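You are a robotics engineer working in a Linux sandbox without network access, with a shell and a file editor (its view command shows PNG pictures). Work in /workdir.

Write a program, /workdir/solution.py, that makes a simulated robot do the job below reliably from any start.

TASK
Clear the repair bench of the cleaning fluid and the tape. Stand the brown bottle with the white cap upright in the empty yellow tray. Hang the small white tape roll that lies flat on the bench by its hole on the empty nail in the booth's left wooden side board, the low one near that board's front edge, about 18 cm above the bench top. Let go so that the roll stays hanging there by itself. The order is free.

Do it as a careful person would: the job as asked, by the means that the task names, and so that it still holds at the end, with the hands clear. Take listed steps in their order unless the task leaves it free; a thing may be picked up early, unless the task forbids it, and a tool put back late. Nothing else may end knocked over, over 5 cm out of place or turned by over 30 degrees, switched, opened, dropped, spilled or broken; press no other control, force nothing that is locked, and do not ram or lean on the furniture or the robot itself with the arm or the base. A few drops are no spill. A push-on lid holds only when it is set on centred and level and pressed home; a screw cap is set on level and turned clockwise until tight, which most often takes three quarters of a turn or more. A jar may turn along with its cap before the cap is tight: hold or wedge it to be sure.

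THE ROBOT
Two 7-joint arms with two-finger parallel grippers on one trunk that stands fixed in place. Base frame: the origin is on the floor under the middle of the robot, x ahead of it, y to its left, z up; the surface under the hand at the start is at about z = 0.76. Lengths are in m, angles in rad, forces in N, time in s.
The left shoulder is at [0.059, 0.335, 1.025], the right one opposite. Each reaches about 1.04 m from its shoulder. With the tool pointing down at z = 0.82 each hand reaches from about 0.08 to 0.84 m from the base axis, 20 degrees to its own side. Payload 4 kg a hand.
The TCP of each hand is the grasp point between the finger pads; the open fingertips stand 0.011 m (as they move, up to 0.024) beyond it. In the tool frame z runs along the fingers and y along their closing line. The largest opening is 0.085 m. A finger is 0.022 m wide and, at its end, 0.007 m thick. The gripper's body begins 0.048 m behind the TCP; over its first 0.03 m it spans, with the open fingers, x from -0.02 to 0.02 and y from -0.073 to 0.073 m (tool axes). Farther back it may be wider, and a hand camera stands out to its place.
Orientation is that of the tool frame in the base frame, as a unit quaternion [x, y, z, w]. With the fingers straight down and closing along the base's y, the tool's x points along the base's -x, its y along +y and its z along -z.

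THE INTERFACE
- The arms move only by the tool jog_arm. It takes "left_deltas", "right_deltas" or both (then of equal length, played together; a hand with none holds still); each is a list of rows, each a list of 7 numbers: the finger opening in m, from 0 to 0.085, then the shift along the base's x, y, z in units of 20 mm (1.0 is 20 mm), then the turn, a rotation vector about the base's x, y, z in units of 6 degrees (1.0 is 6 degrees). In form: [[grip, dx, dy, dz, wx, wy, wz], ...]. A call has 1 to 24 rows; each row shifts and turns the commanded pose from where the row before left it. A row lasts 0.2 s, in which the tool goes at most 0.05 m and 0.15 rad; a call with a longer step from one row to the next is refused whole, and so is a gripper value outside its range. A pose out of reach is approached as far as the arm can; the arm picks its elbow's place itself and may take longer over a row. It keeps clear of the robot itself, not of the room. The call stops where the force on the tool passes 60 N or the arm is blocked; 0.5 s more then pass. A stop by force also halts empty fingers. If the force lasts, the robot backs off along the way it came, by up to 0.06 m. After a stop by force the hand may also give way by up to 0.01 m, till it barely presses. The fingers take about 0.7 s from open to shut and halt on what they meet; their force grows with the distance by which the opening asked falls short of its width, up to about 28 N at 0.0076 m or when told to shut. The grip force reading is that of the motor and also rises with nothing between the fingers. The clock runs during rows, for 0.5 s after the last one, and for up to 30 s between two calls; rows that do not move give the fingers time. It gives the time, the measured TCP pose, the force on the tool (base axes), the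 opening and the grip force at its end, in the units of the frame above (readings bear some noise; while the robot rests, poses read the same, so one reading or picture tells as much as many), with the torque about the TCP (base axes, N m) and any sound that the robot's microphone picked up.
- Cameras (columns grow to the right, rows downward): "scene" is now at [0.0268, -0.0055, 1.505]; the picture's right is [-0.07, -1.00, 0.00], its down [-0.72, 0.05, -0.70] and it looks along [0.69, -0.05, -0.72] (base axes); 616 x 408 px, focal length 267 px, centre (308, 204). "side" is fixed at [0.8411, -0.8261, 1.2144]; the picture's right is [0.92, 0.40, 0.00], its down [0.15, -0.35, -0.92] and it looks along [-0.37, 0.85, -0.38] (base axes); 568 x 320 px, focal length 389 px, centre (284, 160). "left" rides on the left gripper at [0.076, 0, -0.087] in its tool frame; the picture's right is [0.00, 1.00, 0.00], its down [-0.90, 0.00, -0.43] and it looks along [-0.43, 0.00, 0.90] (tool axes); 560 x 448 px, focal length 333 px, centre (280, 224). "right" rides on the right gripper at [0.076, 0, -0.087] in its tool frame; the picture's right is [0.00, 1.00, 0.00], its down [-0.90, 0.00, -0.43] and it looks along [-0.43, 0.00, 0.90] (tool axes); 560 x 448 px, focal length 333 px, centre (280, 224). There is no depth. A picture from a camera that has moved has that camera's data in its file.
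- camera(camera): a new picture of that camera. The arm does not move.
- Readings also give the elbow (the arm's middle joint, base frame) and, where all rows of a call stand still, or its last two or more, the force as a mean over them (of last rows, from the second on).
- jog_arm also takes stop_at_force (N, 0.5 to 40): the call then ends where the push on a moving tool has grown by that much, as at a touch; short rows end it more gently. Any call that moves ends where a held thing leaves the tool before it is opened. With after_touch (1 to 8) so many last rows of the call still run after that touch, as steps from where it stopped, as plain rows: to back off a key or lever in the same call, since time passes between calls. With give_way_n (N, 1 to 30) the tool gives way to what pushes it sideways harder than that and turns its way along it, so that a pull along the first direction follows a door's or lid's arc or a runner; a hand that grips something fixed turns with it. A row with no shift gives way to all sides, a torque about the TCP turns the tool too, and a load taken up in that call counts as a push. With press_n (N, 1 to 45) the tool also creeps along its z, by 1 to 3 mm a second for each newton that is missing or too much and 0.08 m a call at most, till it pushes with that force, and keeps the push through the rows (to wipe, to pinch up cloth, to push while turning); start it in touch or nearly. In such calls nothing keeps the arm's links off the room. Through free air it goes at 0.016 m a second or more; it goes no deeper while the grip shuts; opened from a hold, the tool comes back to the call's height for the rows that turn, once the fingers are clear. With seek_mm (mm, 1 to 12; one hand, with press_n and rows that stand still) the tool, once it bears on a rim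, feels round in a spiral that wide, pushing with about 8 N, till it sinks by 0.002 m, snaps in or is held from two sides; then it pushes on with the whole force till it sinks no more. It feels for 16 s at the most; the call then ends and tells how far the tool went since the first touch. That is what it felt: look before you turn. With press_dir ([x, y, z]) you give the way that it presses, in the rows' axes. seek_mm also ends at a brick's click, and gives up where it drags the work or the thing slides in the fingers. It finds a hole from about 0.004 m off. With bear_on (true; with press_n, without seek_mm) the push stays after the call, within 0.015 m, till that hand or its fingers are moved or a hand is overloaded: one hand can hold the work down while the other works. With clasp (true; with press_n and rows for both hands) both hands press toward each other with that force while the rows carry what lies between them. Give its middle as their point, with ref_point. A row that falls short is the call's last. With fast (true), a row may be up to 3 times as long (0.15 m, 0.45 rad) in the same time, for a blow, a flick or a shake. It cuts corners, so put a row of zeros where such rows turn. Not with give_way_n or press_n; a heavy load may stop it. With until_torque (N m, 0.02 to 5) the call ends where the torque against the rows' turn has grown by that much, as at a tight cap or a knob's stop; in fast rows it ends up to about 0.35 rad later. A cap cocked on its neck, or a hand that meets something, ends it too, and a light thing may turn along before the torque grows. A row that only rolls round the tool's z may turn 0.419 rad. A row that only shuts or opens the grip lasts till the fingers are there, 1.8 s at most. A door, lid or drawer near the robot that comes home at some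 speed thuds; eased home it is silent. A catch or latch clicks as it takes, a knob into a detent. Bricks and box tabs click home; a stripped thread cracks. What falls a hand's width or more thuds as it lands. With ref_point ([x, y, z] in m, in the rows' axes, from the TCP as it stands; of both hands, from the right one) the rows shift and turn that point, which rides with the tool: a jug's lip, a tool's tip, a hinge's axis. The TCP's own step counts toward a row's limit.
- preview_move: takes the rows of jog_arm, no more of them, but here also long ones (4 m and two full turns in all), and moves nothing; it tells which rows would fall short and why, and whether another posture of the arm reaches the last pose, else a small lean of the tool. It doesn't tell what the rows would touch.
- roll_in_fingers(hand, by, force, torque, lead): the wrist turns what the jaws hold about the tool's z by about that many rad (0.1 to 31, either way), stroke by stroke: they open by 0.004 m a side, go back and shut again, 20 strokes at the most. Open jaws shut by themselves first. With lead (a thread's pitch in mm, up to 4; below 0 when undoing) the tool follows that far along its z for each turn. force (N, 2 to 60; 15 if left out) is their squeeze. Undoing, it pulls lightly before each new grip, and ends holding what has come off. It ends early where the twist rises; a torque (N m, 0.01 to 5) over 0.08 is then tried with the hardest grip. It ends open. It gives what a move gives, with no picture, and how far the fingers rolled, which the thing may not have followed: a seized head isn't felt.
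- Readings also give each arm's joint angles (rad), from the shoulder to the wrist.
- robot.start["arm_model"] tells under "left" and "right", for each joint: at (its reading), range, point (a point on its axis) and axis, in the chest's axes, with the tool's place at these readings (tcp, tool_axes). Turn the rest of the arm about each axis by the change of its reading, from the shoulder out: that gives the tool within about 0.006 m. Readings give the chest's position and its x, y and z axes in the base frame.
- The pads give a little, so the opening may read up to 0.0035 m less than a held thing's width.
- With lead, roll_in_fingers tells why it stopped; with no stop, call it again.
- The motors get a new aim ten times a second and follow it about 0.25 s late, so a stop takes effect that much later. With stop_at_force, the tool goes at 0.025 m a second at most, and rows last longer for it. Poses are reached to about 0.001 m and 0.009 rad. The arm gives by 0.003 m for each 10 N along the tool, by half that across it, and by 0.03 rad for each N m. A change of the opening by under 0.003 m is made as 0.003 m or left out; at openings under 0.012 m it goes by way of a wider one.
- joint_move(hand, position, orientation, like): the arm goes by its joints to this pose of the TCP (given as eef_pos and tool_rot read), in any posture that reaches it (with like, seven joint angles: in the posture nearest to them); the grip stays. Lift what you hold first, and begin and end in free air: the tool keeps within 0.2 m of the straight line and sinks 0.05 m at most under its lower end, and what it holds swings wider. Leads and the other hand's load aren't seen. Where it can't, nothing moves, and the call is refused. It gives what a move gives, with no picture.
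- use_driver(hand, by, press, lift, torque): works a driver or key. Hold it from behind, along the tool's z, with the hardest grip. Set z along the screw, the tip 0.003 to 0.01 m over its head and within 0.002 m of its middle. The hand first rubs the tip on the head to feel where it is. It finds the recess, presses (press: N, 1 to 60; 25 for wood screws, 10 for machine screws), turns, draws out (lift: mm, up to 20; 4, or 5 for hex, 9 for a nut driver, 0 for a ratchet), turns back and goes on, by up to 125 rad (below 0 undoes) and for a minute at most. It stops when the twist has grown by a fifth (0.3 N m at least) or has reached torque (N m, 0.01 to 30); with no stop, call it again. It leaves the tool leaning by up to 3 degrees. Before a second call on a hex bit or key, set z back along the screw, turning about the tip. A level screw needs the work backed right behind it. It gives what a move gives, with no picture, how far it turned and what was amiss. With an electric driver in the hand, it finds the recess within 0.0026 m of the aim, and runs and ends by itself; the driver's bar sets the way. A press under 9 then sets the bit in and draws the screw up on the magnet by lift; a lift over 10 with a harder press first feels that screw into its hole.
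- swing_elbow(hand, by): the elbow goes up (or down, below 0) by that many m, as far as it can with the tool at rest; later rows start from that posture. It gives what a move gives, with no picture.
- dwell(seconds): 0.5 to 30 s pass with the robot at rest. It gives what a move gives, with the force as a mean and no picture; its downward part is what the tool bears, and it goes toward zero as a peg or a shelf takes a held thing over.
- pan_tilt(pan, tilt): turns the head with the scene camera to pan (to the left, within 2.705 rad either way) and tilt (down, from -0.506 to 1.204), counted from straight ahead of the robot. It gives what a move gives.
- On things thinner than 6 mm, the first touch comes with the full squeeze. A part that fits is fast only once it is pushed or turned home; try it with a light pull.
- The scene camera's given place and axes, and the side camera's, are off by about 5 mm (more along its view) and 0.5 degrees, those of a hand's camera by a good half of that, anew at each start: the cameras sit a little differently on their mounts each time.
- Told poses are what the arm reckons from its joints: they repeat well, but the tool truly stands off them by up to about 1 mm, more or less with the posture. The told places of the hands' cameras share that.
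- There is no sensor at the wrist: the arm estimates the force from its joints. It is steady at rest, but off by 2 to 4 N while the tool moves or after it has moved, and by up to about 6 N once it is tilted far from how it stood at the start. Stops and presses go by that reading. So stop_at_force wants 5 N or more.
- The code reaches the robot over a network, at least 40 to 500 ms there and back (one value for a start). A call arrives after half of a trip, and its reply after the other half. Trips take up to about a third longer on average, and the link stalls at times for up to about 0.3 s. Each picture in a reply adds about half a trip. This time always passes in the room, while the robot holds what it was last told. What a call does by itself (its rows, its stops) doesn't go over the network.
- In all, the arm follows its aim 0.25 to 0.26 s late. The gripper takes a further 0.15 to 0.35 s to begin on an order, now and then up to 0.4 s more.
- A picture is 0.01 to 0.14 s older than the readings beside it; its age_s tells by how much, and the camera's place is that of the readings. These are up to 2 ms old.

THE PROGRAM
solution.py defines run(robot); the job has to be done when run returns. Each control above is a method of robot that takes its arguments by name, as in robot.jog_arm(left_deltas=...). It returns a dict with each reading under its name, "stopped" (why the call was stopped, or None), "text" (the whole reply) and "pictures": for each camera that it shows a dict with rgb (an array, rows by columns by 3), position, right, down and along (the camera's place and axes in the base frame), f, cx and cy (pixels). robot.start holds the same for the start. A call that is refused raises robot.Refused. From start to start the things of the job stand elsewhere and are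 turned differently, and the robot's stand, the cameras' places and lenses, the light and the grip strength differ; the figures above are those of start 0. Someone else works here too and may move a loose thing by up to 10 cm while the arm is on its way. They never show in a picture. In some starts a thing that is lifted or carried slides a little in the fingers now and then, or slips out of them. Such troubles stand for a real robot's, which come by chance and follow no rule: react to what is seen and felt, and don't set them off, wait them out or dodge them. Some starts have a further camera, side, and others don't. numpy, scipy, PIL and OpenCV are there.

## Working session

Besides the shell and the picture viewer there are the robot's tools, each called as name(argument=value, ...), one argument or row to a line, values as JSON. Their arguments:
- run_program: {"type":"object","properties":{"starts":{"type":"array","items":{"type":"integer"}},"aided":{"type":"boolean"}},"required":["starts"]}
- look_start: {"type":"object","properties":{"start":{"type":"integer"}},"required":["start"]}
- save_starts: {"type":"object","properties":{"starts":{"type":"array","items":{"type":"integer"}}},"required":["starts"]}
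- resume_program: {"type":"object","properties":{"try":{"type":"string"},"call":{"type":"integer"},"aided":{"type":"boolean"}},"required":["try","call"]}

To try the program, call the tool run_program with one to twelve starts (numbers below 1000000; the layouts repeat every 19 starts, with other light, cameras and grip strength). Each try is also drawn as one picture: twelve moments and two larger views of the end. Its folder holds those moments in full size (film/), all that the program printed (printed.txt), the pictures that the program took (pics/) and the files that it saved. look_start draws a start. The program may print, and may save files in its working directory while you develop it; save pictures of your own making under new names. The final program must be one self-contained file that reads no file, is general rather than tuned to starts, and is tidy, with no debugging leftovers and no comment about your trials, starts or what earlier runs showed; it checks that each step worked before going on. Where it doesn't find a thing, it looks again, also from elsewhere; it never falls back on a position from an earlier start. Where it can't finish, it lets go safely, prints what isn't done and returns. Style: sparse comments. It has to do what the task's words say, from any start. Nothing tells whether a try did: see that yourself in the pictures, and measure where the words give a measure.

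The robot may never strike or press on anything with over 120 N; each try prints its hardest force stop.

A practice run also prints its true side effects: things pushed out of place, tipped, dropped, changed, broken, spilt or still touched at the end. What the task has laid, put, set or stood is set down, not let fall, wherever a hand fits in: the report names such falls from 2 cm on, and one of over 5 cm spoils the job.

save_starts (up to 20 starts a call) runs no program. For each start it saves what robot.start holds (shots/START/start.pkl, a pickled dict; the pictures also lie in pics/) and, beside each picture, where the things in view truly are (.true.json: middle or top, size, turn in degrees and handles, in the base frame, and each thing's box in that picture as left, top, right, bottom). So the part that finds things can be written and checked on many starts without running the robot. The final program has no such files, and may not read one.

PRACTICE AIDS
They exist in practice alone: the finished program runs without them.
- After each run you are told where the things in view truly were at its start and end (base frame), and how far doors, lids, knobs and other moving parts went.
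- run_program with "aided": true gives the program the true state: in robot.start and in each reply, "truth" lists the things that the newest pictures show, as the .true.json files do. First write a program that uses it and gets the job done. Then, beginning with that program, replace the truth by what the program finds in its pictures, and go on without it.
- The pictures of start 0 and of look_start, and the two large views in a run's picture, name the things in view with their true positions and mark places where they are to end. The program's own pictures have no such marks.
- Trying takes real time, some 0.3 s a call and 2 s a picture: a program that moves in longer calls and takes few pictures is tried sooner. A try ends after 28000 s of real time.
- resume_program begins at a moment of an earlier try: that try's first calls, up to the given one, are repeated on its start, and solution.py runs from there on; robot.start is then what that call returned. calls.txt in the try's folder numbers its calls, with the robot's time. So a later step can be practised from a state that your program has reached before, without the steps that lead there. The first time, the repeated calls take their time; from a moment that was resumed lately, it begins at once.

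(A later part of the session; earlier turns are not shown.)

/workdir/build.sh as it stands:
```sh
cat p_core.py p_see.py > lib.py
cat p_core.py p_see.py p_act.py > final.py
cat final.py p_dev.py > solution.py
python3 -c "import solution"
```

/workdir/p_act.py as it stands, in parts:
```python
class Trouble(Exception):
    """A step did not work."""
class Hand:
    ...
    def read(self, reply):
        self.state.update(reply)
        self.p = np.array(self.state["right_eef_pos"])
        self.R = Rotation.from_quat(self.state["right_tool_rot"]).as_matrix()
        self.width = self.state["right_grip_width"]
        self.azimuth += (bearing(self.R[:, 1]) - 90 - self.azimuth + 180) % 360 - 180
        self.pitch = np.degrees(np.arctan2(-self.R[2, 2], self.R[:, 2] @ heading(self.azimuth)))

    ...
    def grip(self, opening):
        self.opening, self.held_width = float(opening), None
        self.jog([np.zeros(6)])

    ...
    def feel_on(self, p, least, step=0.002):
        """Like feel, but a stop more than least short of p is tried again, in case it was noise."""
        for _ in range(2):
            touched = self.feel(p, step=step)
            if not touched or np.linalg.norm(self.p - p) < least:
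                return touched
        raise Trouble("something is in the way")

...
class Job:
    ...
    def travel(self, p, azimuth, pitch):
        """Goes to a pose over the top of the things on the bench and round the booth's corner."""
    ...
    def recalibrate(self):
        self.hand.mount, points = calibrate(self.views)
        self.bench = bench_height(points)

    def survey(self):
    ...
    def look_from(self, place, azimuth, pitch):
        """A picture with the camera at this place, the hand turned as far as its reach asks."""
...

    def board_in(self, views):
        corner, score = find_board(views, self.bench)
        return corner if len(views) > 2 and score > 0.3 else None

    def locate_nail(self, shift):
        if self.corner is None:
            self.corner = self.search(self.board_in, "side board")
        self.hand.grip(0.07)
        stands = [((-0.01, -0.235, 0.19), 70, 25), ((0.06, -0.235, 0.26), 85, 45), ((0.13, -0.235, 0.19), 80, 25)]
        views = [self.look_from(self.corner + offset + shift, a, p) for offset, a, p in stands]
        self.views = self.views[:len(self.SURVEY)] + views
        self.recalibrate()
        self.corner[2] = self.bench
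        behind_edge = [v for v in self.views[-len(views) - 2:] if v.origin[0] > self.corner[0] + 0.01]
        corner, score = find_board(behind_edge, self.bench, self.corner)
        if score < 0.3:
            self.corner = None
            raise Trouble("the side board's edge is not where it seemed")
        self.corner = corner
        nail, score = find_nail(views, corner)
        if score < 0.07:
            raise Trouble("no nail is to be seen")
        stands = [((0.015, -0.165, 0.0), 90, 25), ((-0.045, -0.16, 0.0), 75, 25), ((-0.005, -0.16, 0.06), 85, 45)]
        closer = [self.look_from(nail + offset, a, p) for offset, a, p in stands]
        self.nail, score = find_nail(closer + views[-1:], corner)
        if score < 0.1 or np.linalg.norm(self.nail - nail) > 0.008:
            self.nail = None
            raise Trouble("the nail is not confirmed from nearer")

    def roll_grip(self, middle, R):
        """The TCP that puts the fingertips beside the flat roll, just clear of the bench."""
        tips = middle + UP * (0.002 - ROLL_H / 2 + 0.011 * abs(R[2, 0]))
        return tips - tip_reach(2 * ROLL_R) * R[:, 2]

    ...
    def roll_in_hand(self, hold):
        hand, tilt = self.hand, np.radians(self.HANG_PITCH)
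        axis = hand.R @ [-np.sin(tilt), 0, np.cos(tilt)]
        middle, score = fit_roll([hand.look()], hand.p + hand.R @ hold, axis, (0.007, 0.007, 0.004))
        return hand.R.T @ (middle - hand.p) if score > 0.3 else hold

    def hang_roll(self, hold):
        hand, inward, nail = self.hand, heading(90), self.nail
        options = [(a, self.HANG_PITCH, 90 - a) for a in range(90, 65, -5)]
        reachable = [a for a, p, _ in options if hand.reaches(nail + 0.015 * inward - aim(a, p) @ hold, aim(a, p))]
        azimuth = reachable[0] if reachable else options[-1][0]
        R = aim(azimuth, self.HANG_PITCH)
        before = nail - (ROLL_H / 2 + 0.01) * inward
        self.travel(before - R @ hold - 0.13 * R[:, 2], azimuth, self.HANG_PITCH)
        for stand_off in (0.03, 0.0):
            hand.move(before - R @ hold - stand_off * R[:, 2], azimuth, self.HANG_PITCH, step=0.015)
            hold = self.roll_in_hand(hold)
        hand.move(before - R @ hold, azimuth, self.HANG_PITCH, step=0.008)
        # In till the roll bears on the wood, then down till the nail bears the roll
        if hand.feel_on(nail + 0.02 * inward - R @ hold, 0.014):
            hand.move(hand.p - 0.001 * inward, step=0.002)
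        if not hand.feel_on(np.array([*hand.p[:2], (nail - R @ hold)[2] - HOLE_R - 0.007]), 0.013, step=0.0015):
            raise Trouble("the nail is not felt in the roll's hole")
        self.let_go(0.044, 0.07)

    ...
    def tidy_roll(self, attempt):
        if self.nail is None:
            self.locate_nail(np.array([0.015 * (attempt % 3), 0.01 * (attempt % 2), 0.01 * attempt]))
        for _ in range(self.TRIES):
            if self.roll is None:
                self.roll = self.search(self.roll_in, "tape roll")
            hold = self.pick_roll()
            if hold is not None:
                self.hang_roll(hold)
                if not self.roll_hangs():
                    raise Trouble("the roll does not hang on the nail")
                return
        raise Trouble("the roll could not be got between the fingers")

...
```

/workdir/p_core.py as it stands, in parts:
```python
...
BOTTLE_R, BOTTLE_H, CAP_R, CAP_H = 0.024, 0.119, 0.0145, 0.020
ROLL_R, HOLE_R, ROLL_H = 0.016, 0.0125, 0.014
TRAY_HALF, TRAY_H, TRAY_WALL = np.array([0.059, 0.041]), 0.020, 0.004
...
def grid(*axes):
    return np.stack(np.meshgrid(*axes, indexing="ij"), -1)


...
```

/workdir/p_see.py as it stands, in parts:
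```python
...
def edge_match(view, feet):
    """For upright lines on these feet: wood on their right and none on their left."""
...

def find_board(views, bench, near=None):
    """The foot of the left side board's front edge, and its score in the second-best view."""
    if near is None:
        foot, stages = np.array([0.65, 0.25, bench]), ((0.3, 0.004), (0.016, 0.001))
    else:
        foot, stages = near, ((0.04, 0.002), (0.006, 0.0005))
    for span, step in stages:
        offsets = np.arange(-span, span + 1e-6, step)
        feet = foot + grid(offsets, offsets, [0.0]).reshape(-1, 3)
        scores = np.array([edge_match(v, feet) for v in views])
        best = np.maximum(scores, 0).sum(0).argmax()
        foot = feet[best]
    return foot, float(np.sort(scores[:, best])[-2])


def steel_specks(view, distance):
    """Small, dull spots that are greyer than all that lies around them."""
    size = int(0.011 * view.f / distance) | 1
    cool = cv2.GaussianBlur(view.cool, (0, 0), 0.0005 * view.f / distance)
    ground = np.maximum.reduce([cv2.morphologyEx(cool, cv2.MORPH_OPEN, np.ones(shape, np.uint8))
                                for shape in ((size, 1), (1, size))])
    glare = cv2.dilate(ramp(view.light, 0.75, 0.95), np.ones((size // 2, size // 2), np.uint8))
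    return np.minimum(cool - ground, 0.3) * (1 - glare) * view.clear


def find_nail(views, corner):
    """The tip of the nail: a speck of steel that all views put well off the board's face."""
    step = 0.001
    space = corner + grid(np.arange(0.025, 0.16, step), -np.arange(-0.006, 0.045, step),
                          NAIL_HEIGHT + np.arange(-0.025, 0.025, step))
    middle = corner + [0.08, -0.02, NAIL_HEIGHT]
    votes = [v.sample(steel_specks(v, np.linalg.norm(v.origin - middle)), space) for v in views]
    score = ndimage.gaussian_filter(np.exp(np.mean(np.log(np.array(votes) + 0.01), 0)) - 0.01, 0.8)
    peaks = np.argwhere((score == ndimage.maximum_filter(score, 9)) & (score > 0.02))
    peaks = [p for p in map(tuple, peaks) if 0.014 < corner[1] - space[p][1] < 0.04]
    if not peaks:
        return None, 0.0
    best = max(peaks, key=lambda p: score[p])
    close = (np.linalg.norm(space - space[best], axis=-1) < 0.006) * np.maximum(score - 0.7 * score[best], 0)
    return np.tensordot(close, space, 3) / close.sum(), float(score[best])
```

```bash
cd /workdir && python - <<'E'
import re
s=open('p_core.py').read()
s=s.replace("ROLL_R, HOLE_R, ROLL_H = 0.016, 0.0125, 0.014","ROLL_R, HOLE_R, ROLL_H = 0.016, 0.013, 0.014")
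open('p_core.py','w').write(s)
s=open('p_see.py').read()
old=s[s.index("def find_board("):s.index("def steel_specks(")]
new='''def find_board(views, bench):
    """The foot of the left side board's front edge, and its score in the third-best view."""
    foot = np.array([0.65, 0.25, bench])
    for span, step in ((0.3, 0.004), (0.016, 0.001)):
        offsets = np.arange(-span, span + 1e-6, step)
        feet = foot + grid(offsets, offsets, [0.0]).reshape(-1, 3)
        scores = np.array([edge_match(v, feet) for v in views])
        best = np.maximum(scores, 0).sum(0).argmax()
        foot = feet[best]
    return foot, float(np.sort(scores[:, best])[-2])


'''
s=s.replace(old,new.replace('third','second'))
s=s.replace("-np.arange(-0.006, 0.045, step)","-np.arange(-0.006, 0.056, step)").replace("if 0.014 < corner[1] - space[p][1] < 0.04]","if 0.01 < corner[1] - space[p][1] < 0.05]")
open('p_see.py','w').write(s)
s=open('p_act.py').read()
old=s[s.index("    def board_in("):s.index("    def roll_grip(")]
new='''    def locate_nail(self, shift):
        if self.corner is None:
            self.travel(*self.SURVEY[3])
            self.survey()
        if self.corner is None:
            raise Trouble("the side board is not to be seen")
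        self.hand.grip(0.05)
        stands = [((-0.01, -0.235, 0.19), 70, 25), ((0.06, -0.245, 0.26), 85, 45), ((0.125, -0.24, 0.19), 80, 25)]
        views = [self.look_from(self.corner + offset + shift, a, p) for offset, a, p in stands]
        self.views = self.views[:len(self.SURVEY)] + views
        self.recalibrate()
        nail, score = find_nail(views, self.corner)
        if score < 0.07:
            raise Trouble("no nail is to be seen")
        stands = [((0.005, -0.17, -0.005), 90, 25), ((-0.045, -0.16, -0.005), 75, 25)]
        closer = [self.look_from(nail + offset, a, p) for offset, a, p in stands]
        self.nail, score = find_nail(closer + views[1:], self.corner)
        if score < 0.1 or np.linalg.norm(self.nail - nail) > 0.008:
            self.nail = None
            raise Trouble("the nail is not confirmed from nearer")

'''
s=s.replace(old,new)
s=s.replace("axis, (0.007, 0.007, 0.004))\n        return hand.R.T","axis, (0.007, 0.007, 0))\n        return hand.R.T")
s=s.replace("if hand.feel_on(nail + 0.02 * inward - R @ hold, 0.014):","if hand.feel_on(nail + 0.02 * inward - R @ hold, 0.018):")
s=s.replace("np.array([0.015 * (attempt % 3), 0.01 * (attempt % 2), 0.01 * attempt])","np.array([-0.012 * (attempt % 3), -0.01 * (attempt % 2), -0.006 * attempt])")
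open('p_act.py','w').write(s)
E
sh build.sh; python -c "import solution"
```

```text
(no output)
```

run_program(
  starts=[20,21,22,23,24,25,26,27,28,48],
  aided=true,
)

```text
start 20: the program ran to its end; ended at 162 s after 97 calls; force stops 0; side effects: none; picture: runs/006_start20/film.png
truly, at the start (base frame, m): solvent bottle middle [0.67, 0.078, 0.818], turned -72.0 degrees; yellow parts tray top [0.717, -0.218, 0.763], turned -177.0 degrees; paper tape roll middle [0.475, 0.0, 0.767], turned -90.0 degrees; paper tape roll nail top [0.691, 0.235, 0.936], turned 0.0 degrees; charging lead middle [0.633, 0.218, 1.067]; charging lead middle [0.634, 0.236, 1.068]; broken headset band middle [0.68, 0.192, 1.064], turned -90.0 degrees; charging lead plug middle [0.631, 0.218, 0.919], turned 0.0 degrees; charging lead plug middle [0.633, 0.236, 0.922], turned 3.0 degrees; string middle [0.649, 0.248, 0.927]; earbud middle [0.721, 0.167, 1.019], turned 117.0 degrees; earbud cord middle [0.72, 0.168, 1.117]; charging lead middle [0.755, 0.178, 1.001]; charging lead middle [0.768, 0.198, 1.004]; solvent bottle cap middle [0.67, 0.078, 0.869], turned -72.0 degrees; charging lead middle [0.777, 0.21, 1.003]
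truly, at the end (base frame, m): solvent bottle middle [0.714, -0.219, 0.822], turned -65.0 degrees; yellow parts tray top [0.717, -0.218, 0.763], turned -177.0 degrees; paper tape roll middle [0.692, 0.235, 0.923], turned 1.0 degrees; paper tape roll nail top [0.691, 0.235, 0.936], turned 0.0 degrees; solvent bottle cap middle [0.714, -0.219, 0.873], turned -65.0 degrees; data cable middle [0.6, -0.107, 0.762]; parts tray middle [0.717, -0.218, 0.77], turned -177.0 degrees; sim tray middle [0.663, -0.304, 0.761], turned -169.0 degrees; broken headset band middle [0.68, 0.192, 1.064], turned -90.0 degrees; earbud middle [0.721, 0.167, 1.019], turned 117.0 degrees; charging lead middle [0.633, 0.218, 1.067]; tweezer leg middle [0.742, -0.101, 0.764], turned to -0.0 degrees (shut 0.0, open 3.0); earbud cord middle [0.72, 0.168, 1.117]; charging lead middle [0.634, 0.236, 1.068]; tweezers middle [0.747, -0.088, 0.761], turned 68.0 degrees; speaker module middle [0.751, -0.152, 0.763], turned -155.0 degrees
truly, parts that move: tweezer leg turns from 0 (shut) to 3 (open) degrees: -0 at the start, -0 to -0 on the way, -0 at the end; soldering station dial turns from 0 (shut) to 140 (open) degrees: 0 at the start, 0 to 0 on the way, 0 at the end; display flex connector turns from 0 (shut) to 115 (open) degrees: -0 at the start, -0 to -0 on the way, -0 at the end
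The bottle stands in the tray.
The tape roll hangs on the nail.

start 21: the program ran to its end; ended at 478 s after 400 calls; force stops 0; side effects: none; picture: runs/006_start21/film.png
truly, at the start (base frame, m): solvent bottle middle [0.917, 0.072, 0.818], turned -90.0 degrees; yellow parts tray top [0.544, -0.207, 0.763], turned 64.0 degrees; paper tape roll middle [0.525, -0.05, 0.767], turned -90.0 degrees; paper tape roll nail top [0.741, 0.185, 0.936], turned 0.0 degrees; charging lead middle [0.683, 0.168, 1.067]; charging lead middle [0.684, 0.186, 1.068]; broken headset band middle [0.73, 0.142, 1.064], turned -90.0 degrees; charging lead plug middle [0.683, 0.186, 0.922], turned 3.0 degrees; charging lead plug middle [0.681, 0.168, 0.919], turned 0.0 degrees; string middle [0.699, 0.198, 0.927]; parts tray middle [0.544, -0.207, 0.77], turned 64.0 degrees; earbud cord middle [0.77, 0.118, 1.117]; earbud middle [0.771, 0.117, 1.019], turned 117.0 degrees; data cable middle [0.65, -0.157, 0.762]; charging lead middle [0.805, 0.129, 1.001]; charging lead middle [0.818, 0.148, 1.004]
truly, at the end (base frame, m): solvent bottle middle [0.569, -0.183, 0.822], turned -106.0 degrees; yellow parts tray top [0.544, -0.207, 0.763], turned 64.0 degrees; paper tape roll middle [0.741, 0.185, 0.923], turned 2.0 degrees; paper tape roll nail top [0.741, 0.185, 0.936], turned 0.0 degrees; solvent bottle cap middle [0.569, -0.183, 0.873], turned -106.0 degrees; parts tray middle [0.544, -0.207, 0.77], turned 64.0 degrees; data cable middle [0.65, -0.157, 0.762]; charging lead middle [0.683, 0.168, 1.067]; broken headset band middle [0.73, 0.142, 1.064], turned -90.0 degrees; charging lead middle [0.684, 0.186, 1.068]; earbud middle [0.771, 0.117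, 1.019], turned 117.0 degrees; earbud cord middle [0.77, 0.118, 1.117]; charging lead plug middle [0.681, 0.168, 0.919], turned 0.0 degrees; charging lead plug middle [0.683, 0.186, 0.922], turned 3.0 degrees; charging lead middle [0.805, 0.129, 1.001]; tweezer leg middle [0.786, -0.163, 0.764], turned to -0.0 degrees (shut 0.0, open 3.0)
truly, parts that move: tweezer leg turns from 0 (shut) to 3 (open) degrees: -0 at the start, -0 to -0 on the way, -0 at the end; display flex connector turns from 0 (shut) to 115 (open) degrees: -0 at the start, -0 to -0 on the way, -0 at the end; battery flex connector turns from 0 (shut) to 115 (open) degrees: -0 at the start, -0 to -0 on the way, -0 at the end; soldering station dial turns from 0 (shut) to 140 (open) degrees: 0 at the start, 0 to 0 on the way, 0 at the end
Trying again: the bottle could not be brought over the tray
While recovering: the arm fell short of its aim
While recovering: the arm fell short of its aim
Trying again: the bottle could not be brought over the tray
Trying again: it slipped out of the fingers
Trying again: the bottle could not be got between the fingers
Trying again: the bottle could not be got between the fingers
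Not done: the bottle is not in the tray.
The tape roll hangs on the nail.

start 22: the program ran to its end; ended at 140 s after 99 calls; force stops 0; side effects: none; picture: runs/006_start22/film.png
truly, at the start (base frame, m): solvent bottle middle [0.867, 0.122, 0.818], turned -90.0 degrees; yellow parts tray top [0.518, -0.095, 0.763], turned -168.0 degrees; paper tape roll middle [0.475, 0.0, 0.767], turned -90.0 degrees; paper tape roll nail top [0.691, 0.235, 0.936], turned 0.0 degrees; charging lead middle [0.634, 0.236, 1.068]; charging lead middle [0.633, 0.218, 1.067]; charging lead plug middle [0.633, 0.236, 0.922], turned 3.0 degrees; charging lead plug middle [0.631, 0.218, 0.919], turned 0.0 degrees; string middle [0.649, 0.248, 0.927]; broken headset band middle [0.68, 0.192, 1.064], turned -90.0 degrees; earbud middle [0.721, 0.167, 1.019], turned 117.0 degrees; earbud cord middle [0.72, 0.168, 1.117]; charging lead middle [0.755, 0.178, 1.001]; charging lead middle [0.768, 0.198, 1.004]; charging lead middle [0.773, 0.237, 0.993]; charging lead middle [0.777, 0.225, 1.001]
truly, at the end (base frame, m): solvent bottle middle [0.517, -0.098, 0.822], turned -85.0 degrees; yellow parts tray top [0.518, -0.095, 0.763], turned -168.0 degrees; paper tape roll middle [0.691, 0.234, 0.923], turned -178.0 degrees; paper tape roll nail top [0.691, 0.235, 0.936], turned 0.0 degrees; solvent bottle cap middle [0.517, -0.098, 0.873], turned -85.0 degrees; parts tray middle [0.518, -0.095, 0.77], turned -168.0 degrees; data cable middle [0.6, -0.107, 0.762]; broken headset band middle [0.68, 0.192, 1.064], turned -90.0 degrees; earbud middle [0.721, 0.167, 1.019], turned 117.0 degrees; charging lead middle [0.633, 0.218, 1.067]; earbud cord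 middle [0.72, 0.168, 1.117]; tweezer leg middle [0.742, -0.101, 0.764], turned to -0.0 degrees (shut 0.0, open 3.0); charging lead middle [0.634, 0.236, 1.068]; tweezers middle [0.747, -0.088, 0.761], turned 68.0 degrees; speaker module middle [0.751, -0.152, 0.763], turned -155.0 degrees; data cable USB plug middle [0.604, -0.381, 0.764], turned -90.0 degrees
truly, parts that move: soldering station dial turns from 0 (shut) to 140 (open) degrees: 0 at the start, 0 to 0 on the way, 0 at the end; tweezer leg turns from 0 (shut) to 3 (open) degrees: -0 at the start, -0 to -0 on the way, -0 at the end; display flex connector turns from 0 (shut) to 115 (open) degrees: -0 at the start, -0 to -0 on the way, -0 at the end
The bottle stands in the tray.
The tape roll hangs on the nail.

start 23: the program ran to its end; ended at 137 s after 97 calls; force stops 0; side effects: none; picture: runs/006_start23/film.png
truly, at the start (base frame, m): solvent bottle middle [0.68, 0.094, 0.818], turned -19.0 degrees; yellow parts tray top [0.519, -0.056, 0.763], turned -171.0 degrees; paper tape roll middle [0.475, 0.05, 0.767], turned -90.0 degrees; paper tape roll nail top [0.691, 0.285, 0.936], turned 0.0 degrees; charging lead middle [0.633, 0.268, 1.067]; charging lead middle [0.634, 0.286, 1.068]; broken headset band middle [0.68, 0.242, 1.064], turned -90.0 degrees; charging lead plug middle [0.631, 0.268, 0.919], turned 0.0 degrees; charging lead plug middle [0.633, 0.286, 0.922], turned 3.0 degrees; string middle [0.649, 0.298, 0.927]; earbud middle [0.721, 0.217, 1.019], turned 117.0 degrees; earbud cord middle [0.72, 0.218, 1.117]; charging lead middle [0.755, 0.228, 1.001]; parts tray middle [0.519, -0.056, 0.77], turned -171.0 degrees; charging lead middle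 [0.768, 0.248, 1.004]; charging lead middle [0.779, 0.218, 1.031]
truly, at the end (base frame, m): solvent bottle middle [0.517, -0.059, 0.822], turned -19.0 degrees; yellow parts tray top [0.519, -0.056, 0.763], turned -171.0 degrees; paper tape roll middle [0.691, 0.285, 0.923], turned -180.0 degrees; paper tape roll nail top [0.691, 0.285, 0.936], turned 0.0 degrees; solvent bottle cap middle [0.517, -0.059, 0.873], turned -19.0 degrees; parts tray middle [0.519, -0.056, 0.77], turned -171.0 degrees; data cable middle [0.6, -0.057, 0.762]; charging lead middle [0.634, 0.286, 1.068]; data cable USB plug middle [0.604, -0.331, 0.764], turned -90.0 degrees; charging lead middle [0.633, 0.268, 1.067]; stencil pouch middle [0.719, -0.24, 0.761], turned -179.0 degrees; speaker module middle [0.751, -0.102, 0.763], turned -155.0 degrees; soldering station middle [0.711, -0.312, 0.783], turned -90.0 degrees; tweezer leg middle [0.742, -0.051, 0.764], turned to -0.0 degrees (shut 0.0, open 3.0); tweezers middle [0.747, -0.038, 0.761], turned 68.0 degrees; pry spatula middle [0.766, -0.099, 0.76], turned -161.0 degrees
truly, parts that move: soldering station dial turns from 0 (shut) to 140 (open) degrees: 0 at the start, 0 to 0 on the way, 0 at the end; tweezer leg turns from 0 (shut) to 3 (open) degrees: -0 at the start, -0 to -0 on the way, -0 at the end; display flex connector turns from 0 (shut) to 115 (open) degrees: -0 at the start, -0 to -0 on the way, -0 at the end
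The bottle stands in the tray.
The tape roll hangs on the nail.

start 24: the program ran to its end; ended at 146 s after 110 calls; force stops 0; side effects: none; picture: runs/006_start24/film.png
truly, at the start (base frame, m): solvent bottle middle [0.741, -0.01, 0.818], turned 161.0 degrees; yellow parts tray top [0.767, -0.268, 0.763], turned -177.0 degrees; paper tape roll middle [0.525, -0.05, 0.767], turned -90.0 degrees; paper tape roll nail top [0.741, 0.185, 0.936], turned 0.0 degrees; charging lead middle [0.684, 0.186, 1.068]; charging lead middle [0.683, 0.168, 1.067]; charging lead plug middle [0.683, 0.186, 0.922], turned 3.0 degrees; charging lead plug middle [0.681, 0.168, 0.919], turned 0.0 degrees; broken headset band middle [0.73, 0.142, 1.064], turned -90.0 degrees; string middle [0.699, 0.198, 0.927]; earbud cord middle [0.77, 0.118, 1.117]; earbud middle [0.771, 0.117, 1.019], turned 117.0 degrees; charging lead middle [0.805, 0.128, 1.001]; charging lead middle [0.818, 0.148, 1.004]; data cable middle [0.65, -0.157, 0.762]; charging lead middle [0.823, 0.187, 0.993]
truly, at the end (base frame, m): solvent bottle middle [0.765, -0.268, 0.822], turned 161.0 degrees; yellow parts tray top [0.767, -0.268, 0.763], turned -177.0 degrees; paper tape roll middle [0.741, 0.185, 0.923], turned -179.0 degrees; paper tape roll nail top [0.741, 0.185, 0.936], turned 0.0 degrees; data cable middle [0.65, -0.157, 0.762]; solvent bottle cap middle [0.765, -0.268, 0.873], turned 161.0 degrees; charging lead middle [0.683, 0.168, 1.067]; broken headset band middle [0.73, 0.142, 1.064], turned -90.0 degrees; charging lead middle [0.684, 0.186, 1.068]; earbud middle [0.771, 0.117, 1.019], turned 117.0 degrees; earbud cord middle [0.77, 0.118, 1.117];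 charging lead plug middle [0.681, 0.168, 0.919], turned 0.0 degrees; charging lead plug middle [0.683, 0.186, 0.922], turned 3.0 degrees; charging lead middle [0.805, 0.128, 1.001]; string middle [0.699, 0.198, 0.927]; tweezer leg middle [0.792, -0.151, 0.764], turned to -0.0 degrees (shut 0.0, open 3.0)
truly, parts that move: tweezer leg turns from 0 (shut) to 3 (open) degrees: -0 at the start, -0 to -0 on the way, -0 at the end; display flex connector turns from 0 (shut) to 115 (open) degrees: -0 at the start, -0 to -0 on the way, -0 at the end; battery flex connector turns from 0 (shut) to 115 (open) degrees: -0 at the start, -0 to -0 on the way, -0 at the end; soldering station dial turns from 0 (shut) to 140 (open) degrees: 0 at the start, 0 to 0 on the way, 0 at the end
The bottle stands in the tray.
The tape roll hangs on the nail.

start 25: the program ran to its end; ended at 188 s after 99 calls; force stops 0; side effects: none; picture: runs/006_start25/film.png
truly, at the start (base frame, m): solvent bottle middle [0.867, 0.122, 0.818], turned -90.0 degrees; yellow parts tray top [0.482, -0.265, 0.763], turned 165.0 degrees; paper tape roll middle [0.475, 0.0, 0.767], turned -90.0 degrees; paper tape roll nail top [0.691, 0.235, 0.936], turned 0.0 degrees; charging lead middle [0.633, 0.218, 1.067]; charging lead middle [0.634, 0.236, 1.068]; broken headset band middle [0.68, 0.192, 1.064], turned -90.0 degrees; charging lead plug middle [0.631, 0.218, 0.919], turned 0.0 degrees; charging lead plug middle [0.633, 0.236, 0.922], turned 3.0 degrees; string middle [0.649, 0.248, 0.927]; earbud cord middle [0.72, 0.168, 1.117]; earbud middle [0.721, 0.167, 1.019], turned 117.0 degrees; parts tray middle [0.482, -0.265, 0.77], turned 165.0 degrees; charging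 lead middle [0.755, 0.178, 1.001]; charging lead middle [0.768, 0.198, 1.004]; data cable middle [0.6, -0.107, 0.762]
truly, at the end (base frame, m): solvent bottle middle [0.481, -0.267, 0.822], turned -81.0 degrees; yellow parts tray top [0.482, -0.265, 0.763], turned 165.0 degrees; paper tape roll middle [0.692, 0.235, 0.923], turned 0.0 degrees; paper tape roll nail top [0.691, 0.235, 0.936], turned 0.0 degrees; solvent bottle cap middle [0.481, -0.267, 0.873], turned -81.0 degrees; data cable middle [0.6, -0.107, 0.762]; parts tray middle [0.482, -0.265, 0.77], turned 165.0 degrees; broken headset band middle [0.68, 0.192, 1.064], turned -90.0 degrees; sim tray middle [0.663, -0.304, 0.761], turned -169.0 degrees; earbud middle [0.721, 0.167, 1.019], turned 117.0 degrees; charging lead middle [0.633, 0.218, 1.067]; earbud cord middle [0.72, 0.168, 1.117]; tweezer leg middle [0.742, -0.101, 0.764], turned to -0.0 degrees (shut 0.0, open 3.0); charging lead middle [0.634, 0.236, 1.068]; tweezers middle [0.747, -0.088, 0.761], turned 68.0 degrees; speaker module middle [0.751, -0.152, 0.763], turned -155.0 degrees
truly, parts that move: soldering station dial turns from 0 (shut) to 140 (open) degrees: 0 at the start, 0 to 0 on the way, 0 at the end; tweezer leg turns from 0 (shut) to 3 (open) degrees: -0 at the start, -0 to -0 on the way, -0 at the end; display flex connector turns from 0 (shut) to 115 (open) degrees: -0 at the start, -0 to -0 on the way, -0 at the end
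The bottle stands in the tray.
The tape roll hangs on the nail.

start 26: the program ran to its end; ended at 156 s after 98 calls; force stops 0; side effects: none; picture: runs/006_start26/film.png
truly, at the start (base frame, m): solvent bottle middle [0.711, -0.024, 0.818], turned 36.0 degrees; yellow parts tray top [0.524, -0.303, 0.763], turned -54.0 degrees; paper tape roll middle [0.475, -0.05, 0.767], turned -90.0 degrees; paper tape roll nail top [0.691, 0.185, 0.936], turned 0.0 degrees; charging lead middle [0.633, 0.168, 1.067]; charging lead middle [0.634, 0.186, 1.068]; broken headset band middle [0.68, 0.142, 1.064], turned -90.0 degrees; charging lead plug middle [0.631, 0.168, 0.919], turned 0.0 degrees; charging lead plug middle [0.633, 0.186, 0.922], turned 3.0 degrees; earbud cord middle [0.72, 0.118, 1.117]; parts tray middle [0.524, -0.303, 0.77], turned -54.0 degrees; string middle [0.649, 0.198, 0.927]; earbud middle [0.721, 0.117, 1.019], turned 117.0 degrees; data cable middle [0.6, -0.157, 0.762]; charging lead middle [0.755, 0.128, 1.001]; charging lead middle [0.768, 0.148, 1.004]
truly, at the end (base frame, m): solvent bottle middle [0.525, -0.304, 0.822], turned 36.0 degrees; yellow parts tray top [0.524, -0.303, 0.763], turned -54.0 degrees; paper tape roll middle [0.691, 0.185, 0.923], turned 179.0 degrees; paper tape roll nail top [0.691, 0.185, 0.936], turned 0.0 degrees; solvent bottle cap middle [0.525, -0.304, 0.873], turned 36.0 degrees; data cable middle [0.6, -0.157, 0.762]; broken headset band middle [0.68, 0.142, 1.064], turned -90.0 degrees; charging lead middle [0.633, 0.168, 1.067]; parts tray middle [0.524, -0.303, 0.77], turned -54.0 degrees; earbud middle [0.721, 0.117, 1.019], turned 117.0 degrees; earbud cord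 middle [0.72, 0.118, 1.117]; charging lead middle [0.634, 0.186, 1.068]; charging lead plug middle [0.631, 0.168, 0.919], turned 0.0 degrees; charging lead middle [0.755, 0.128, 1.001]; charging lead plug middle [0.633, 0.186, 0.922], turned 3.0 degrees; charging lead middle [0.779, 0.118, 1.031]
truly, parts that move: soldering station dial turns from 0 (shut) to 140 (open) degrees: 0 at the start, 0 to 0 on the way, 0 at the end; tweezer leg turns from 0 (shut) to 3 (open) degrees: -0 at the start, -0 to -0 on the way, -0 at the end; display flex connector turns from 0 (shut) to 115 (open) degrees: -0 at the start, -0 to -0 on the way, -0 at the end; battery flex connector turns from 0 (shut) to 115 (open) degrees: -0 at the start, -0 to -0 on the way, -0 at the end
The bottle stands in the tray.
The tape roll hangs on the nail.

start 27: the program ran to its end; ended at 137 s after 99 calls; force stops 0; side effects: none; picture: runs/006_start27/film.png
truly, at the start (base frame, m): solvent bottle middle [0.817, 0.122, 0.818], turned -90.0 degrees; yellow parts tray top [0.462, -0.111, 0.763], turned -150.0 degrees; paper tape roll middle [0.425, 0.0, 0.767], turned -90.0 degrees; paper tape roll nail top [0.641, 0.235, 0.936], turned 0.0 degrees; charging lead middle [0.583, 0.218, 1.067]; charging lead middle [0.584, 0.236, 1.068]; broken headset band middle [0.63, 0.192, 1.064], turned -90.0 degrees; charging lead plug middle [0.581, 0.218, 0.919], turned 0.0 degrees; charging lead plug middle [0.583, 0.236, 0.922], turned 3.0 degrees; string middle [0.599, 0.248, 0.927]; earbud cord middle [0.67, 0.168, 1.117]; earbud middle [0.671, 0.167, 1.019], turned 117.0 degrees; charging lead middle [0.705, 0.178, 1.001]; charging lead middle [0.718, 0.198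, 1.004]; charging lead middle [0.729, 0.168, 1.031]; charging lead middle [0.727, 0.21, 1.003]
truly, at the end (base frame, m): solvent bottle middle [0.462, -0.113, 0.822], turned -80.0 degrees; yellow parts tray top [0.462, -0.111, 0.763], turned -150.0 degrees; paper tape roll middle [0.641, 0.235, 0.923], turned -180.0 degrees; paper tape roll nail top [0.641, 0.235, 0.936], turned 0.0 degrees; solvent bottle cap middle [0.462, -0.113, 0.873], turned -80.0 degrees; parts tray middle [0.462, -0.111, 0.77], turned -150.0 degrees; data cable middle [0.55, -0.107, 0.762]; charging lead middle [0.584, 0.236, 1.068]; charging lead middle [0.583, 0.218, 1.067]; earbud middle [0.671, 0.167, 1.019], turned 117.0 degrees; tweezer leg middle [0.692, -0.101, 0.764], turned to -0.0 degrees (shut 0.0, open 3.0); earbud cord middle [0.67, 0.168, 1.117]; broken headset band middle [0.63, 0.192, 1.064], turned -90.0 degrees; tweezers middle [0.697, -0.088, 0.761], turned 68.0 degrees; speaker module middle [0.701, -0.152, 0.763], turned -155.0 degrees; pry spatula middle [0.716, -0.149, 0.76], turned -161.0 degrees
truly, parts that move: soldering station dial turns from 0 (shut) to 140 (open) degrees: 0 at the start, 0 to 0 on the way, 0 at the end; tweezer leg turns from 0 (shut) to 3 (open) degrees: -0 at the start, -0 to -0 on the way, -0 at the end
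The bottle stands in the tray.
The tape roll hangs on the nail.

start 28: the program ran to its end; ended at 208 s after 157 calls; force stops 0; side effects: none; picture: runs/006_start28/film.png
truly, at the start (base frame, m): solvent bottle middle [0.767, 0.122, 0.818], turned -90.0 degrees; yellow parts tray top [0.575, -0.116, 0.763], turned -89.0 degrees; paper tape roll middle [0.375, 0.0, 0.767], turned -90.0 degrees; paper tape roll nail top [0.591, 0.235, 0.936], turned 0.0 degrees; charging lead middle [0.533, 0.218, 1.067]; charging lead middle [0.534, 0.236, 1.068]; broken headset band middle [0.58, 0.192, 1.064], turned -90.0 degrees; earbud cord middle [0.62, 0.168, 1.117]; earbud middle [0.621, 0.167, 1.019], turned 117.0 degrees; charging lead plug middle [0.531, 0.218, 0.919], turned 0.0 degrees; charging lead plug middle [0.533, 0.236, 0.922], turned 3.0 degrees; string middle [0.549, 0.248, 0.927]; charging lead middle [0.655, 0.178, 1.001]; charging lead middle [0.668, 0.198, 1.004]; charging lead middle [0.679, 0.168, 1.031]; charging lead middle [0.677, 0.21, 1.003]
truly, at the end (base frame, m): solvent bottle middle [0.573, -0.121, 0.822], turned -88.0 degrees; yellow parts tray top [0.575, -0.116, 0.763], turned -89.0 degrees; paper tape roll middle [0.591, 0.235, 0.923], turned 179.0 degrees; paper tape roll nail top [0.591, 0.235, 0.936], turned 0.0 degrees; solvent bottle cap middle [0.573, -0.121, 0.873], turned -88.0 degrees; data cable middle [0.5, -0.107, 0.762]; charging lead middle [0.534, 0.236, 1.068]; parts tray middle [0.575, -0.116, 0.77], turned -89.0 degrees; charging lead middle [0.533, 0.218, 1.067]; tweezer leg middle [0.642, -0.101, 0.764], turned to -0.0 degrees (shut 0.0, open 3.0); earbud middle [0.621, 0.167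, 1.019], turned 117.0 degrees; speaker module middle [0.651, -0.152, 0.763], turned -155.0 degrees; tweezers middle [0.647, -0.088, 0.761], turned 68.0 degrees; earbud cord middle [0.62, 0.168, 1.117]; broken headset band middle [0.58, 0.192, 1.064], turned -90.0 degrees; pry spatula middle [0.666, -0.149, 0.76], turned -161.0 degrees
truly, parts that move: tweezer leg turns from 0 (shut) to 3 (open) degrees: -0 at the start, -0 to -0 on the way, -0 at the end; soldering station dial turns from 0 (shut) to 140 (open) degrees: 0 at the start, 0 to 0 on the way, 0 at the end; display flex connector turns from 0 (shut) to 115 (open) degrees: -0 at the start, -0 to -0 on the way, -0 at the end
Trying again: it slipped out of the fingers
Trying again: something is in the way
The bottle stands in the tray.
The tape roll hangs on the nail.

start 48: the program ran to its end; ended at 179 s after 120 calls; force stops 0; side effects: none; picture: runs/006_start48/film.png
truly, at the start (base frame, m): solvent bottle middle [0.867, 0.172, 0.818], turned -90.0 degrees; yellow parts tray top [0.529, -0.207, 0.763], turned -64.0 degrees; paper tape roll middle [0.475, 0.05, 0.767], turned -90.0 degrees; paper tape roll nail top [0.691, 0.285, 0.936], turned 0.0 degrees; charging lead middle [0.633, 0.268, 1.067]; charging lead middle [0.634, 0.286, 1.068]; charging lead plug middle [0.633, 0.286, 0.922], turned 3.0 degrees; charging lead plug middle [0.631, 0.268, 0.919], turned 0.0 degrees; string middle [0.649, 0.298, 0.927]; broken headset band middle [0.68, 0.242, 1.064], turned -90.0 degrees; earbud middle [0.721, 0.217, 1.019], turned 117.0 degrees; earbud cord middle [0.72, 0.218, 1.117]; charging lead middle [0.755, 0.229, 1.001]; charging lead middle [0.768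, 0.248, 1.004]; charging lead middle [0.773, 0.287, 0.993]; charging lead middle [0.777, 0.275, 1.001]
truly, at the end (base frame, m): solvent bottle middle [0.527, -0.209, 0.822], turned -86.0 degrees; yellow parts tray top [0.529, -0.207, 0.763], turned -64.0 degrees; paper tape roll middle [0.692, 0.285, 0.923], turned 0.0 degrees; paper tape roll nail top [0.691, 0.285, 0.936], turned 0.0 degrees; solvent bottle cap middle [0.527, -0.209, 0.873], turned -86.0 degrees; parts tray middle [0.529, -0.207, 0.77], turned -64.0 degrees; data cable middle [0.6, -0.057, 0.762]; sim tray middle [0.663, -0.254, 0.761], turned -169.0 degrees; charging lead middle [0.634, 0.286, 1.068]; data cable USB plug middle [0.604, -0.331, 0.764], turned -90.0 degrees; charging lead middle [0.633, 0.268, 1.067]; stencil pouch middle [0.719, -0.24, 0.761], turned -179.0 degrees; speaker module middle [0.751, -0.102, 0.763], turned -155.0 degrees; tweezer leg middle [0.742, -0.051, 0.764], turned to -0.0 degrees (shut 0.0, open 3.0); soldering station middle [0.711, -0.312, 0.783], turned -90.0 degrees; tweezers middle [0.747, -0.038, 0.761], turned 68.0 degrees
truly, parts that move: soldering station dial turns from 0 (shut) to 140 (open) degrees: 0 at the start, 0 to 0 on the way, 0 at the end; tweezer leg turns from 0 (shut) to 3 (open) degrees: -0 at the start, -0 to -0 on the way, -0 at the end; display flex connector turns from 0 (shut) to 115 (open) degrees: -0 at the start, -0 to -0 on the way, -0 at the end
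Trying again: it slipped out of the fingers
The bottle stands in the tray.
The tape roll hangs on the nail.
```

```bash
cd /workdir && cat > tr.sh <<'E'
# usage: tr.sh run from to
sed -n "$2,$3p" runs/$1/trace.txt | sed -e 's/ q\[[^]]*\]//' -e 's/stopped in row \([0-9]*\) (right hand): the force on the tool changed.*/TOUCH \1/' -e 's/  */ /g' | grep -v "^> plan" | cut -c1-${4:-150}
E
grep -n "PRINT\|^> " runs/006_start21/trace.txt | grep -v plan | head -30; sh tr.sh 006_start21 52 125
```

```text
31:> pick_bottle
61:> set_bottle_in_tray
138:PRINT Trying again: the bottle could not be brought over the tray
139:> recover
140:> put_back
154:PRINT While recovering: the arm fell short of its aim
155:> recover
156:> put_back
174:PRINT While recovering: the arm fell short of its aim
175:> search
185:> pick_bottle
215:> set_bottle_in_tray
280:PRINT Trying again: the bottle could not be brought over the tray
281:> recover
282:> put_back
302:> pick_bottle
333:> set_bottle_in_tray
347:> regain_tray
376:PRINT Trying again: it slipped out of the fingers
377:> recover
383:> pick_bottle
408:> pick_bottle
433:> pick_bottle
461:> pick_bottle
486:> pick_bottle
511:PRINT Trying again: the bottle could not be got between the fingers
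512:> recover
516:> pick_bottle
543:> pick_bottle
571:> pick_bottle
49 [0.9136 0.0697 0.8296] 40/40 w0.0759 F[-1.3, -1.9, -1.1] 
 look 12
 fit_bottle (Bottle([0.9165 0.0725 0.7607],up),0.611)
51 [0.9137 0.0703 0.8301] 40/40 w0.0466 F[-1.3, -1.7, -0.7] 
 true solvent bottle [0.917 0.072 0.852] 2 -95.0
53 [0.9133 0.0703 0.8849] 40/40 w0.0459 F[-0.6, -2.2, -2.1] 
 true solvent bottle [0.856 0.021 0.853] 2 -95.0
55 [0.8521 0.0183 0.886 ] 40/40 w0.0459 F[-1.4, -3.5, -3.0] 
< pick_bottle ([ 0.05 -0. 0.0484],40)
> set_bottle_in_tray
< plan (45,40)
 true solvent bottle [ 0.592 -0.169 0.85 ] 2 -91.0
60 [ 0.5881 -0.1727 0.8861] 44/40 w0.0459 F[-1.1, -2.1, -3.2] 
 true solvent bottle [ 0.544 -0.205 0.85 ] 2 -90.0
62 [ 0.5408 -0.2078 0.8858] 45/40 w0.0459 F[-1.1, -1.7, -3.3] 
 look 13
 fit_tray (Tray([ 0.5456 -0.2005 0.7607],64),0.719)
 true solvent bottle [ 0.545 -0.2 0.823] 2 -89.0
63 [ 0.5416 -0.2035 0.8586] 45/40 w0.0459 F[-0.4, -1.3, -0.5] 
 look 14
 fit_tray (Tray([ 0.5416 -0.208 0.7607],64),0.580)
 find_tray (Tray([ 0.5772 -0.208 0.7607],42),0.432)
 true solvent bottle [ 0.545 -0.201 0.849] 2 -90.0
66 [ 0.5412 -0.2039 0.8842] 45/40 w0.0459 F[-1.0, -2.9, -2.8] 
 look 15
 fit_tray (Tray([ 0.5466 -0.1985 0.7607],64),0.697)
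< plan (45,40)
 true solvent bottle [ 0.547 -0.199 0.85 ] 3 -90.0
67 [ 0.5434 -0.202 0.8853] 45/40 w0.0459 F[-0.6, -2.8, -2.2] 
 look 16
 fit_tray (Tray([ 0.5466 -0.1985 0.7607],64),0.694)
 true solvent bottle [ 0.547 -0.198 0.823] 2 -90.0
69 [ 0.5431 -0.2014 0.8581] 45/40 w0.0459 F[-0.4, -1.5, -1.4] 
 look 17
 fit_tray (Tray([ 0.5426 -0.206 0.7607],64),0.594)
 find_tray (Tray([ 0.5722 -0.2064 0.7607],48),0.449)
 true solvent bottle [ 0.547 -0.199 0.85 ] 2 -89.0
70 [ 0.5432 -0.2023 0.8855] 45/40 w0.0459 F[-1.1, -2.2, -2.5] 
 look 18
 fit_tray (Tray([ 0.5466 -0.1985 0.7607],64),0.700)
< plan (45,40)
72 [ 0.5434 -0.2011 0.8849] 45/40 w0.0459 F[-1.4, -2.1, -3.1] 
 look 19
 fit_tray (Tray([ 0.5466 -0.1985 0.7607],64),0.692)
 true solvent bottle [ 0.547 -0.199 0.823] 2 -90.0
74 [ 0.5436 -0.2023 0.8586] 45/40 w0.0459 F[0.1, -3.1, -0.5] 
 look 20
 fit_tray (Tray([ 0.5426 -0.2065 0.7607],64),0.595)
 find_tray (Tray([ 0.5773 -0.2073 0.7607],43),0.432)
 true solvent bottle [ 0.546 -0.199 0.849] 2 -90.0
76 [ 0.5424 -0.2028 0.8841] 45/40 w0.0459 F[-0.6, -2.8, -2.3] 
 look 21
 fit_tray (Tray([ 0.5466 -0.1985 0.7607],64),0.699)
< plan (45,40)
 true solvent bottle [ 0.548 -0.198 0.851] 2 -89.0
77 [ 0.5442 -0.2017 0.8861] 45/40 w0.0459 F[-1.3, -1.8, -2.2] 
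 look 22
 fit_tray (Tray([ 0.5471 -0.1975 0.7607],64),0.698)
 true solvent bottle [ 0.547 -0.198 0.823] 2 -90.0
79 [ 0.5439 -0.2011 0.8582] 45/40 w0.0459 F[0.2, -2.9, 0.9] 
 look 23
 fit_tray (Tray([ 0.5426 -0.206 0.7607],64),0.583)
 find_tray (Tray([ 0.5762 -0.2075 0.7607],42),0.430)
 true solvent bottle [ 0.547 -0.198 0.849] 2 -90.0
81 [ 0.5431 -0.2008 0.8846] 45/40 w0.0459 F[-0.3, -2.7, -2.3] 
 look 24
 fit_tray (Tray([ 0.5476 -0.196 0.7607],64),0.702)
< plan (45,40)
 true solvent bottle [ 0.548 -0.197 0.85 ] 2 -90.0
```

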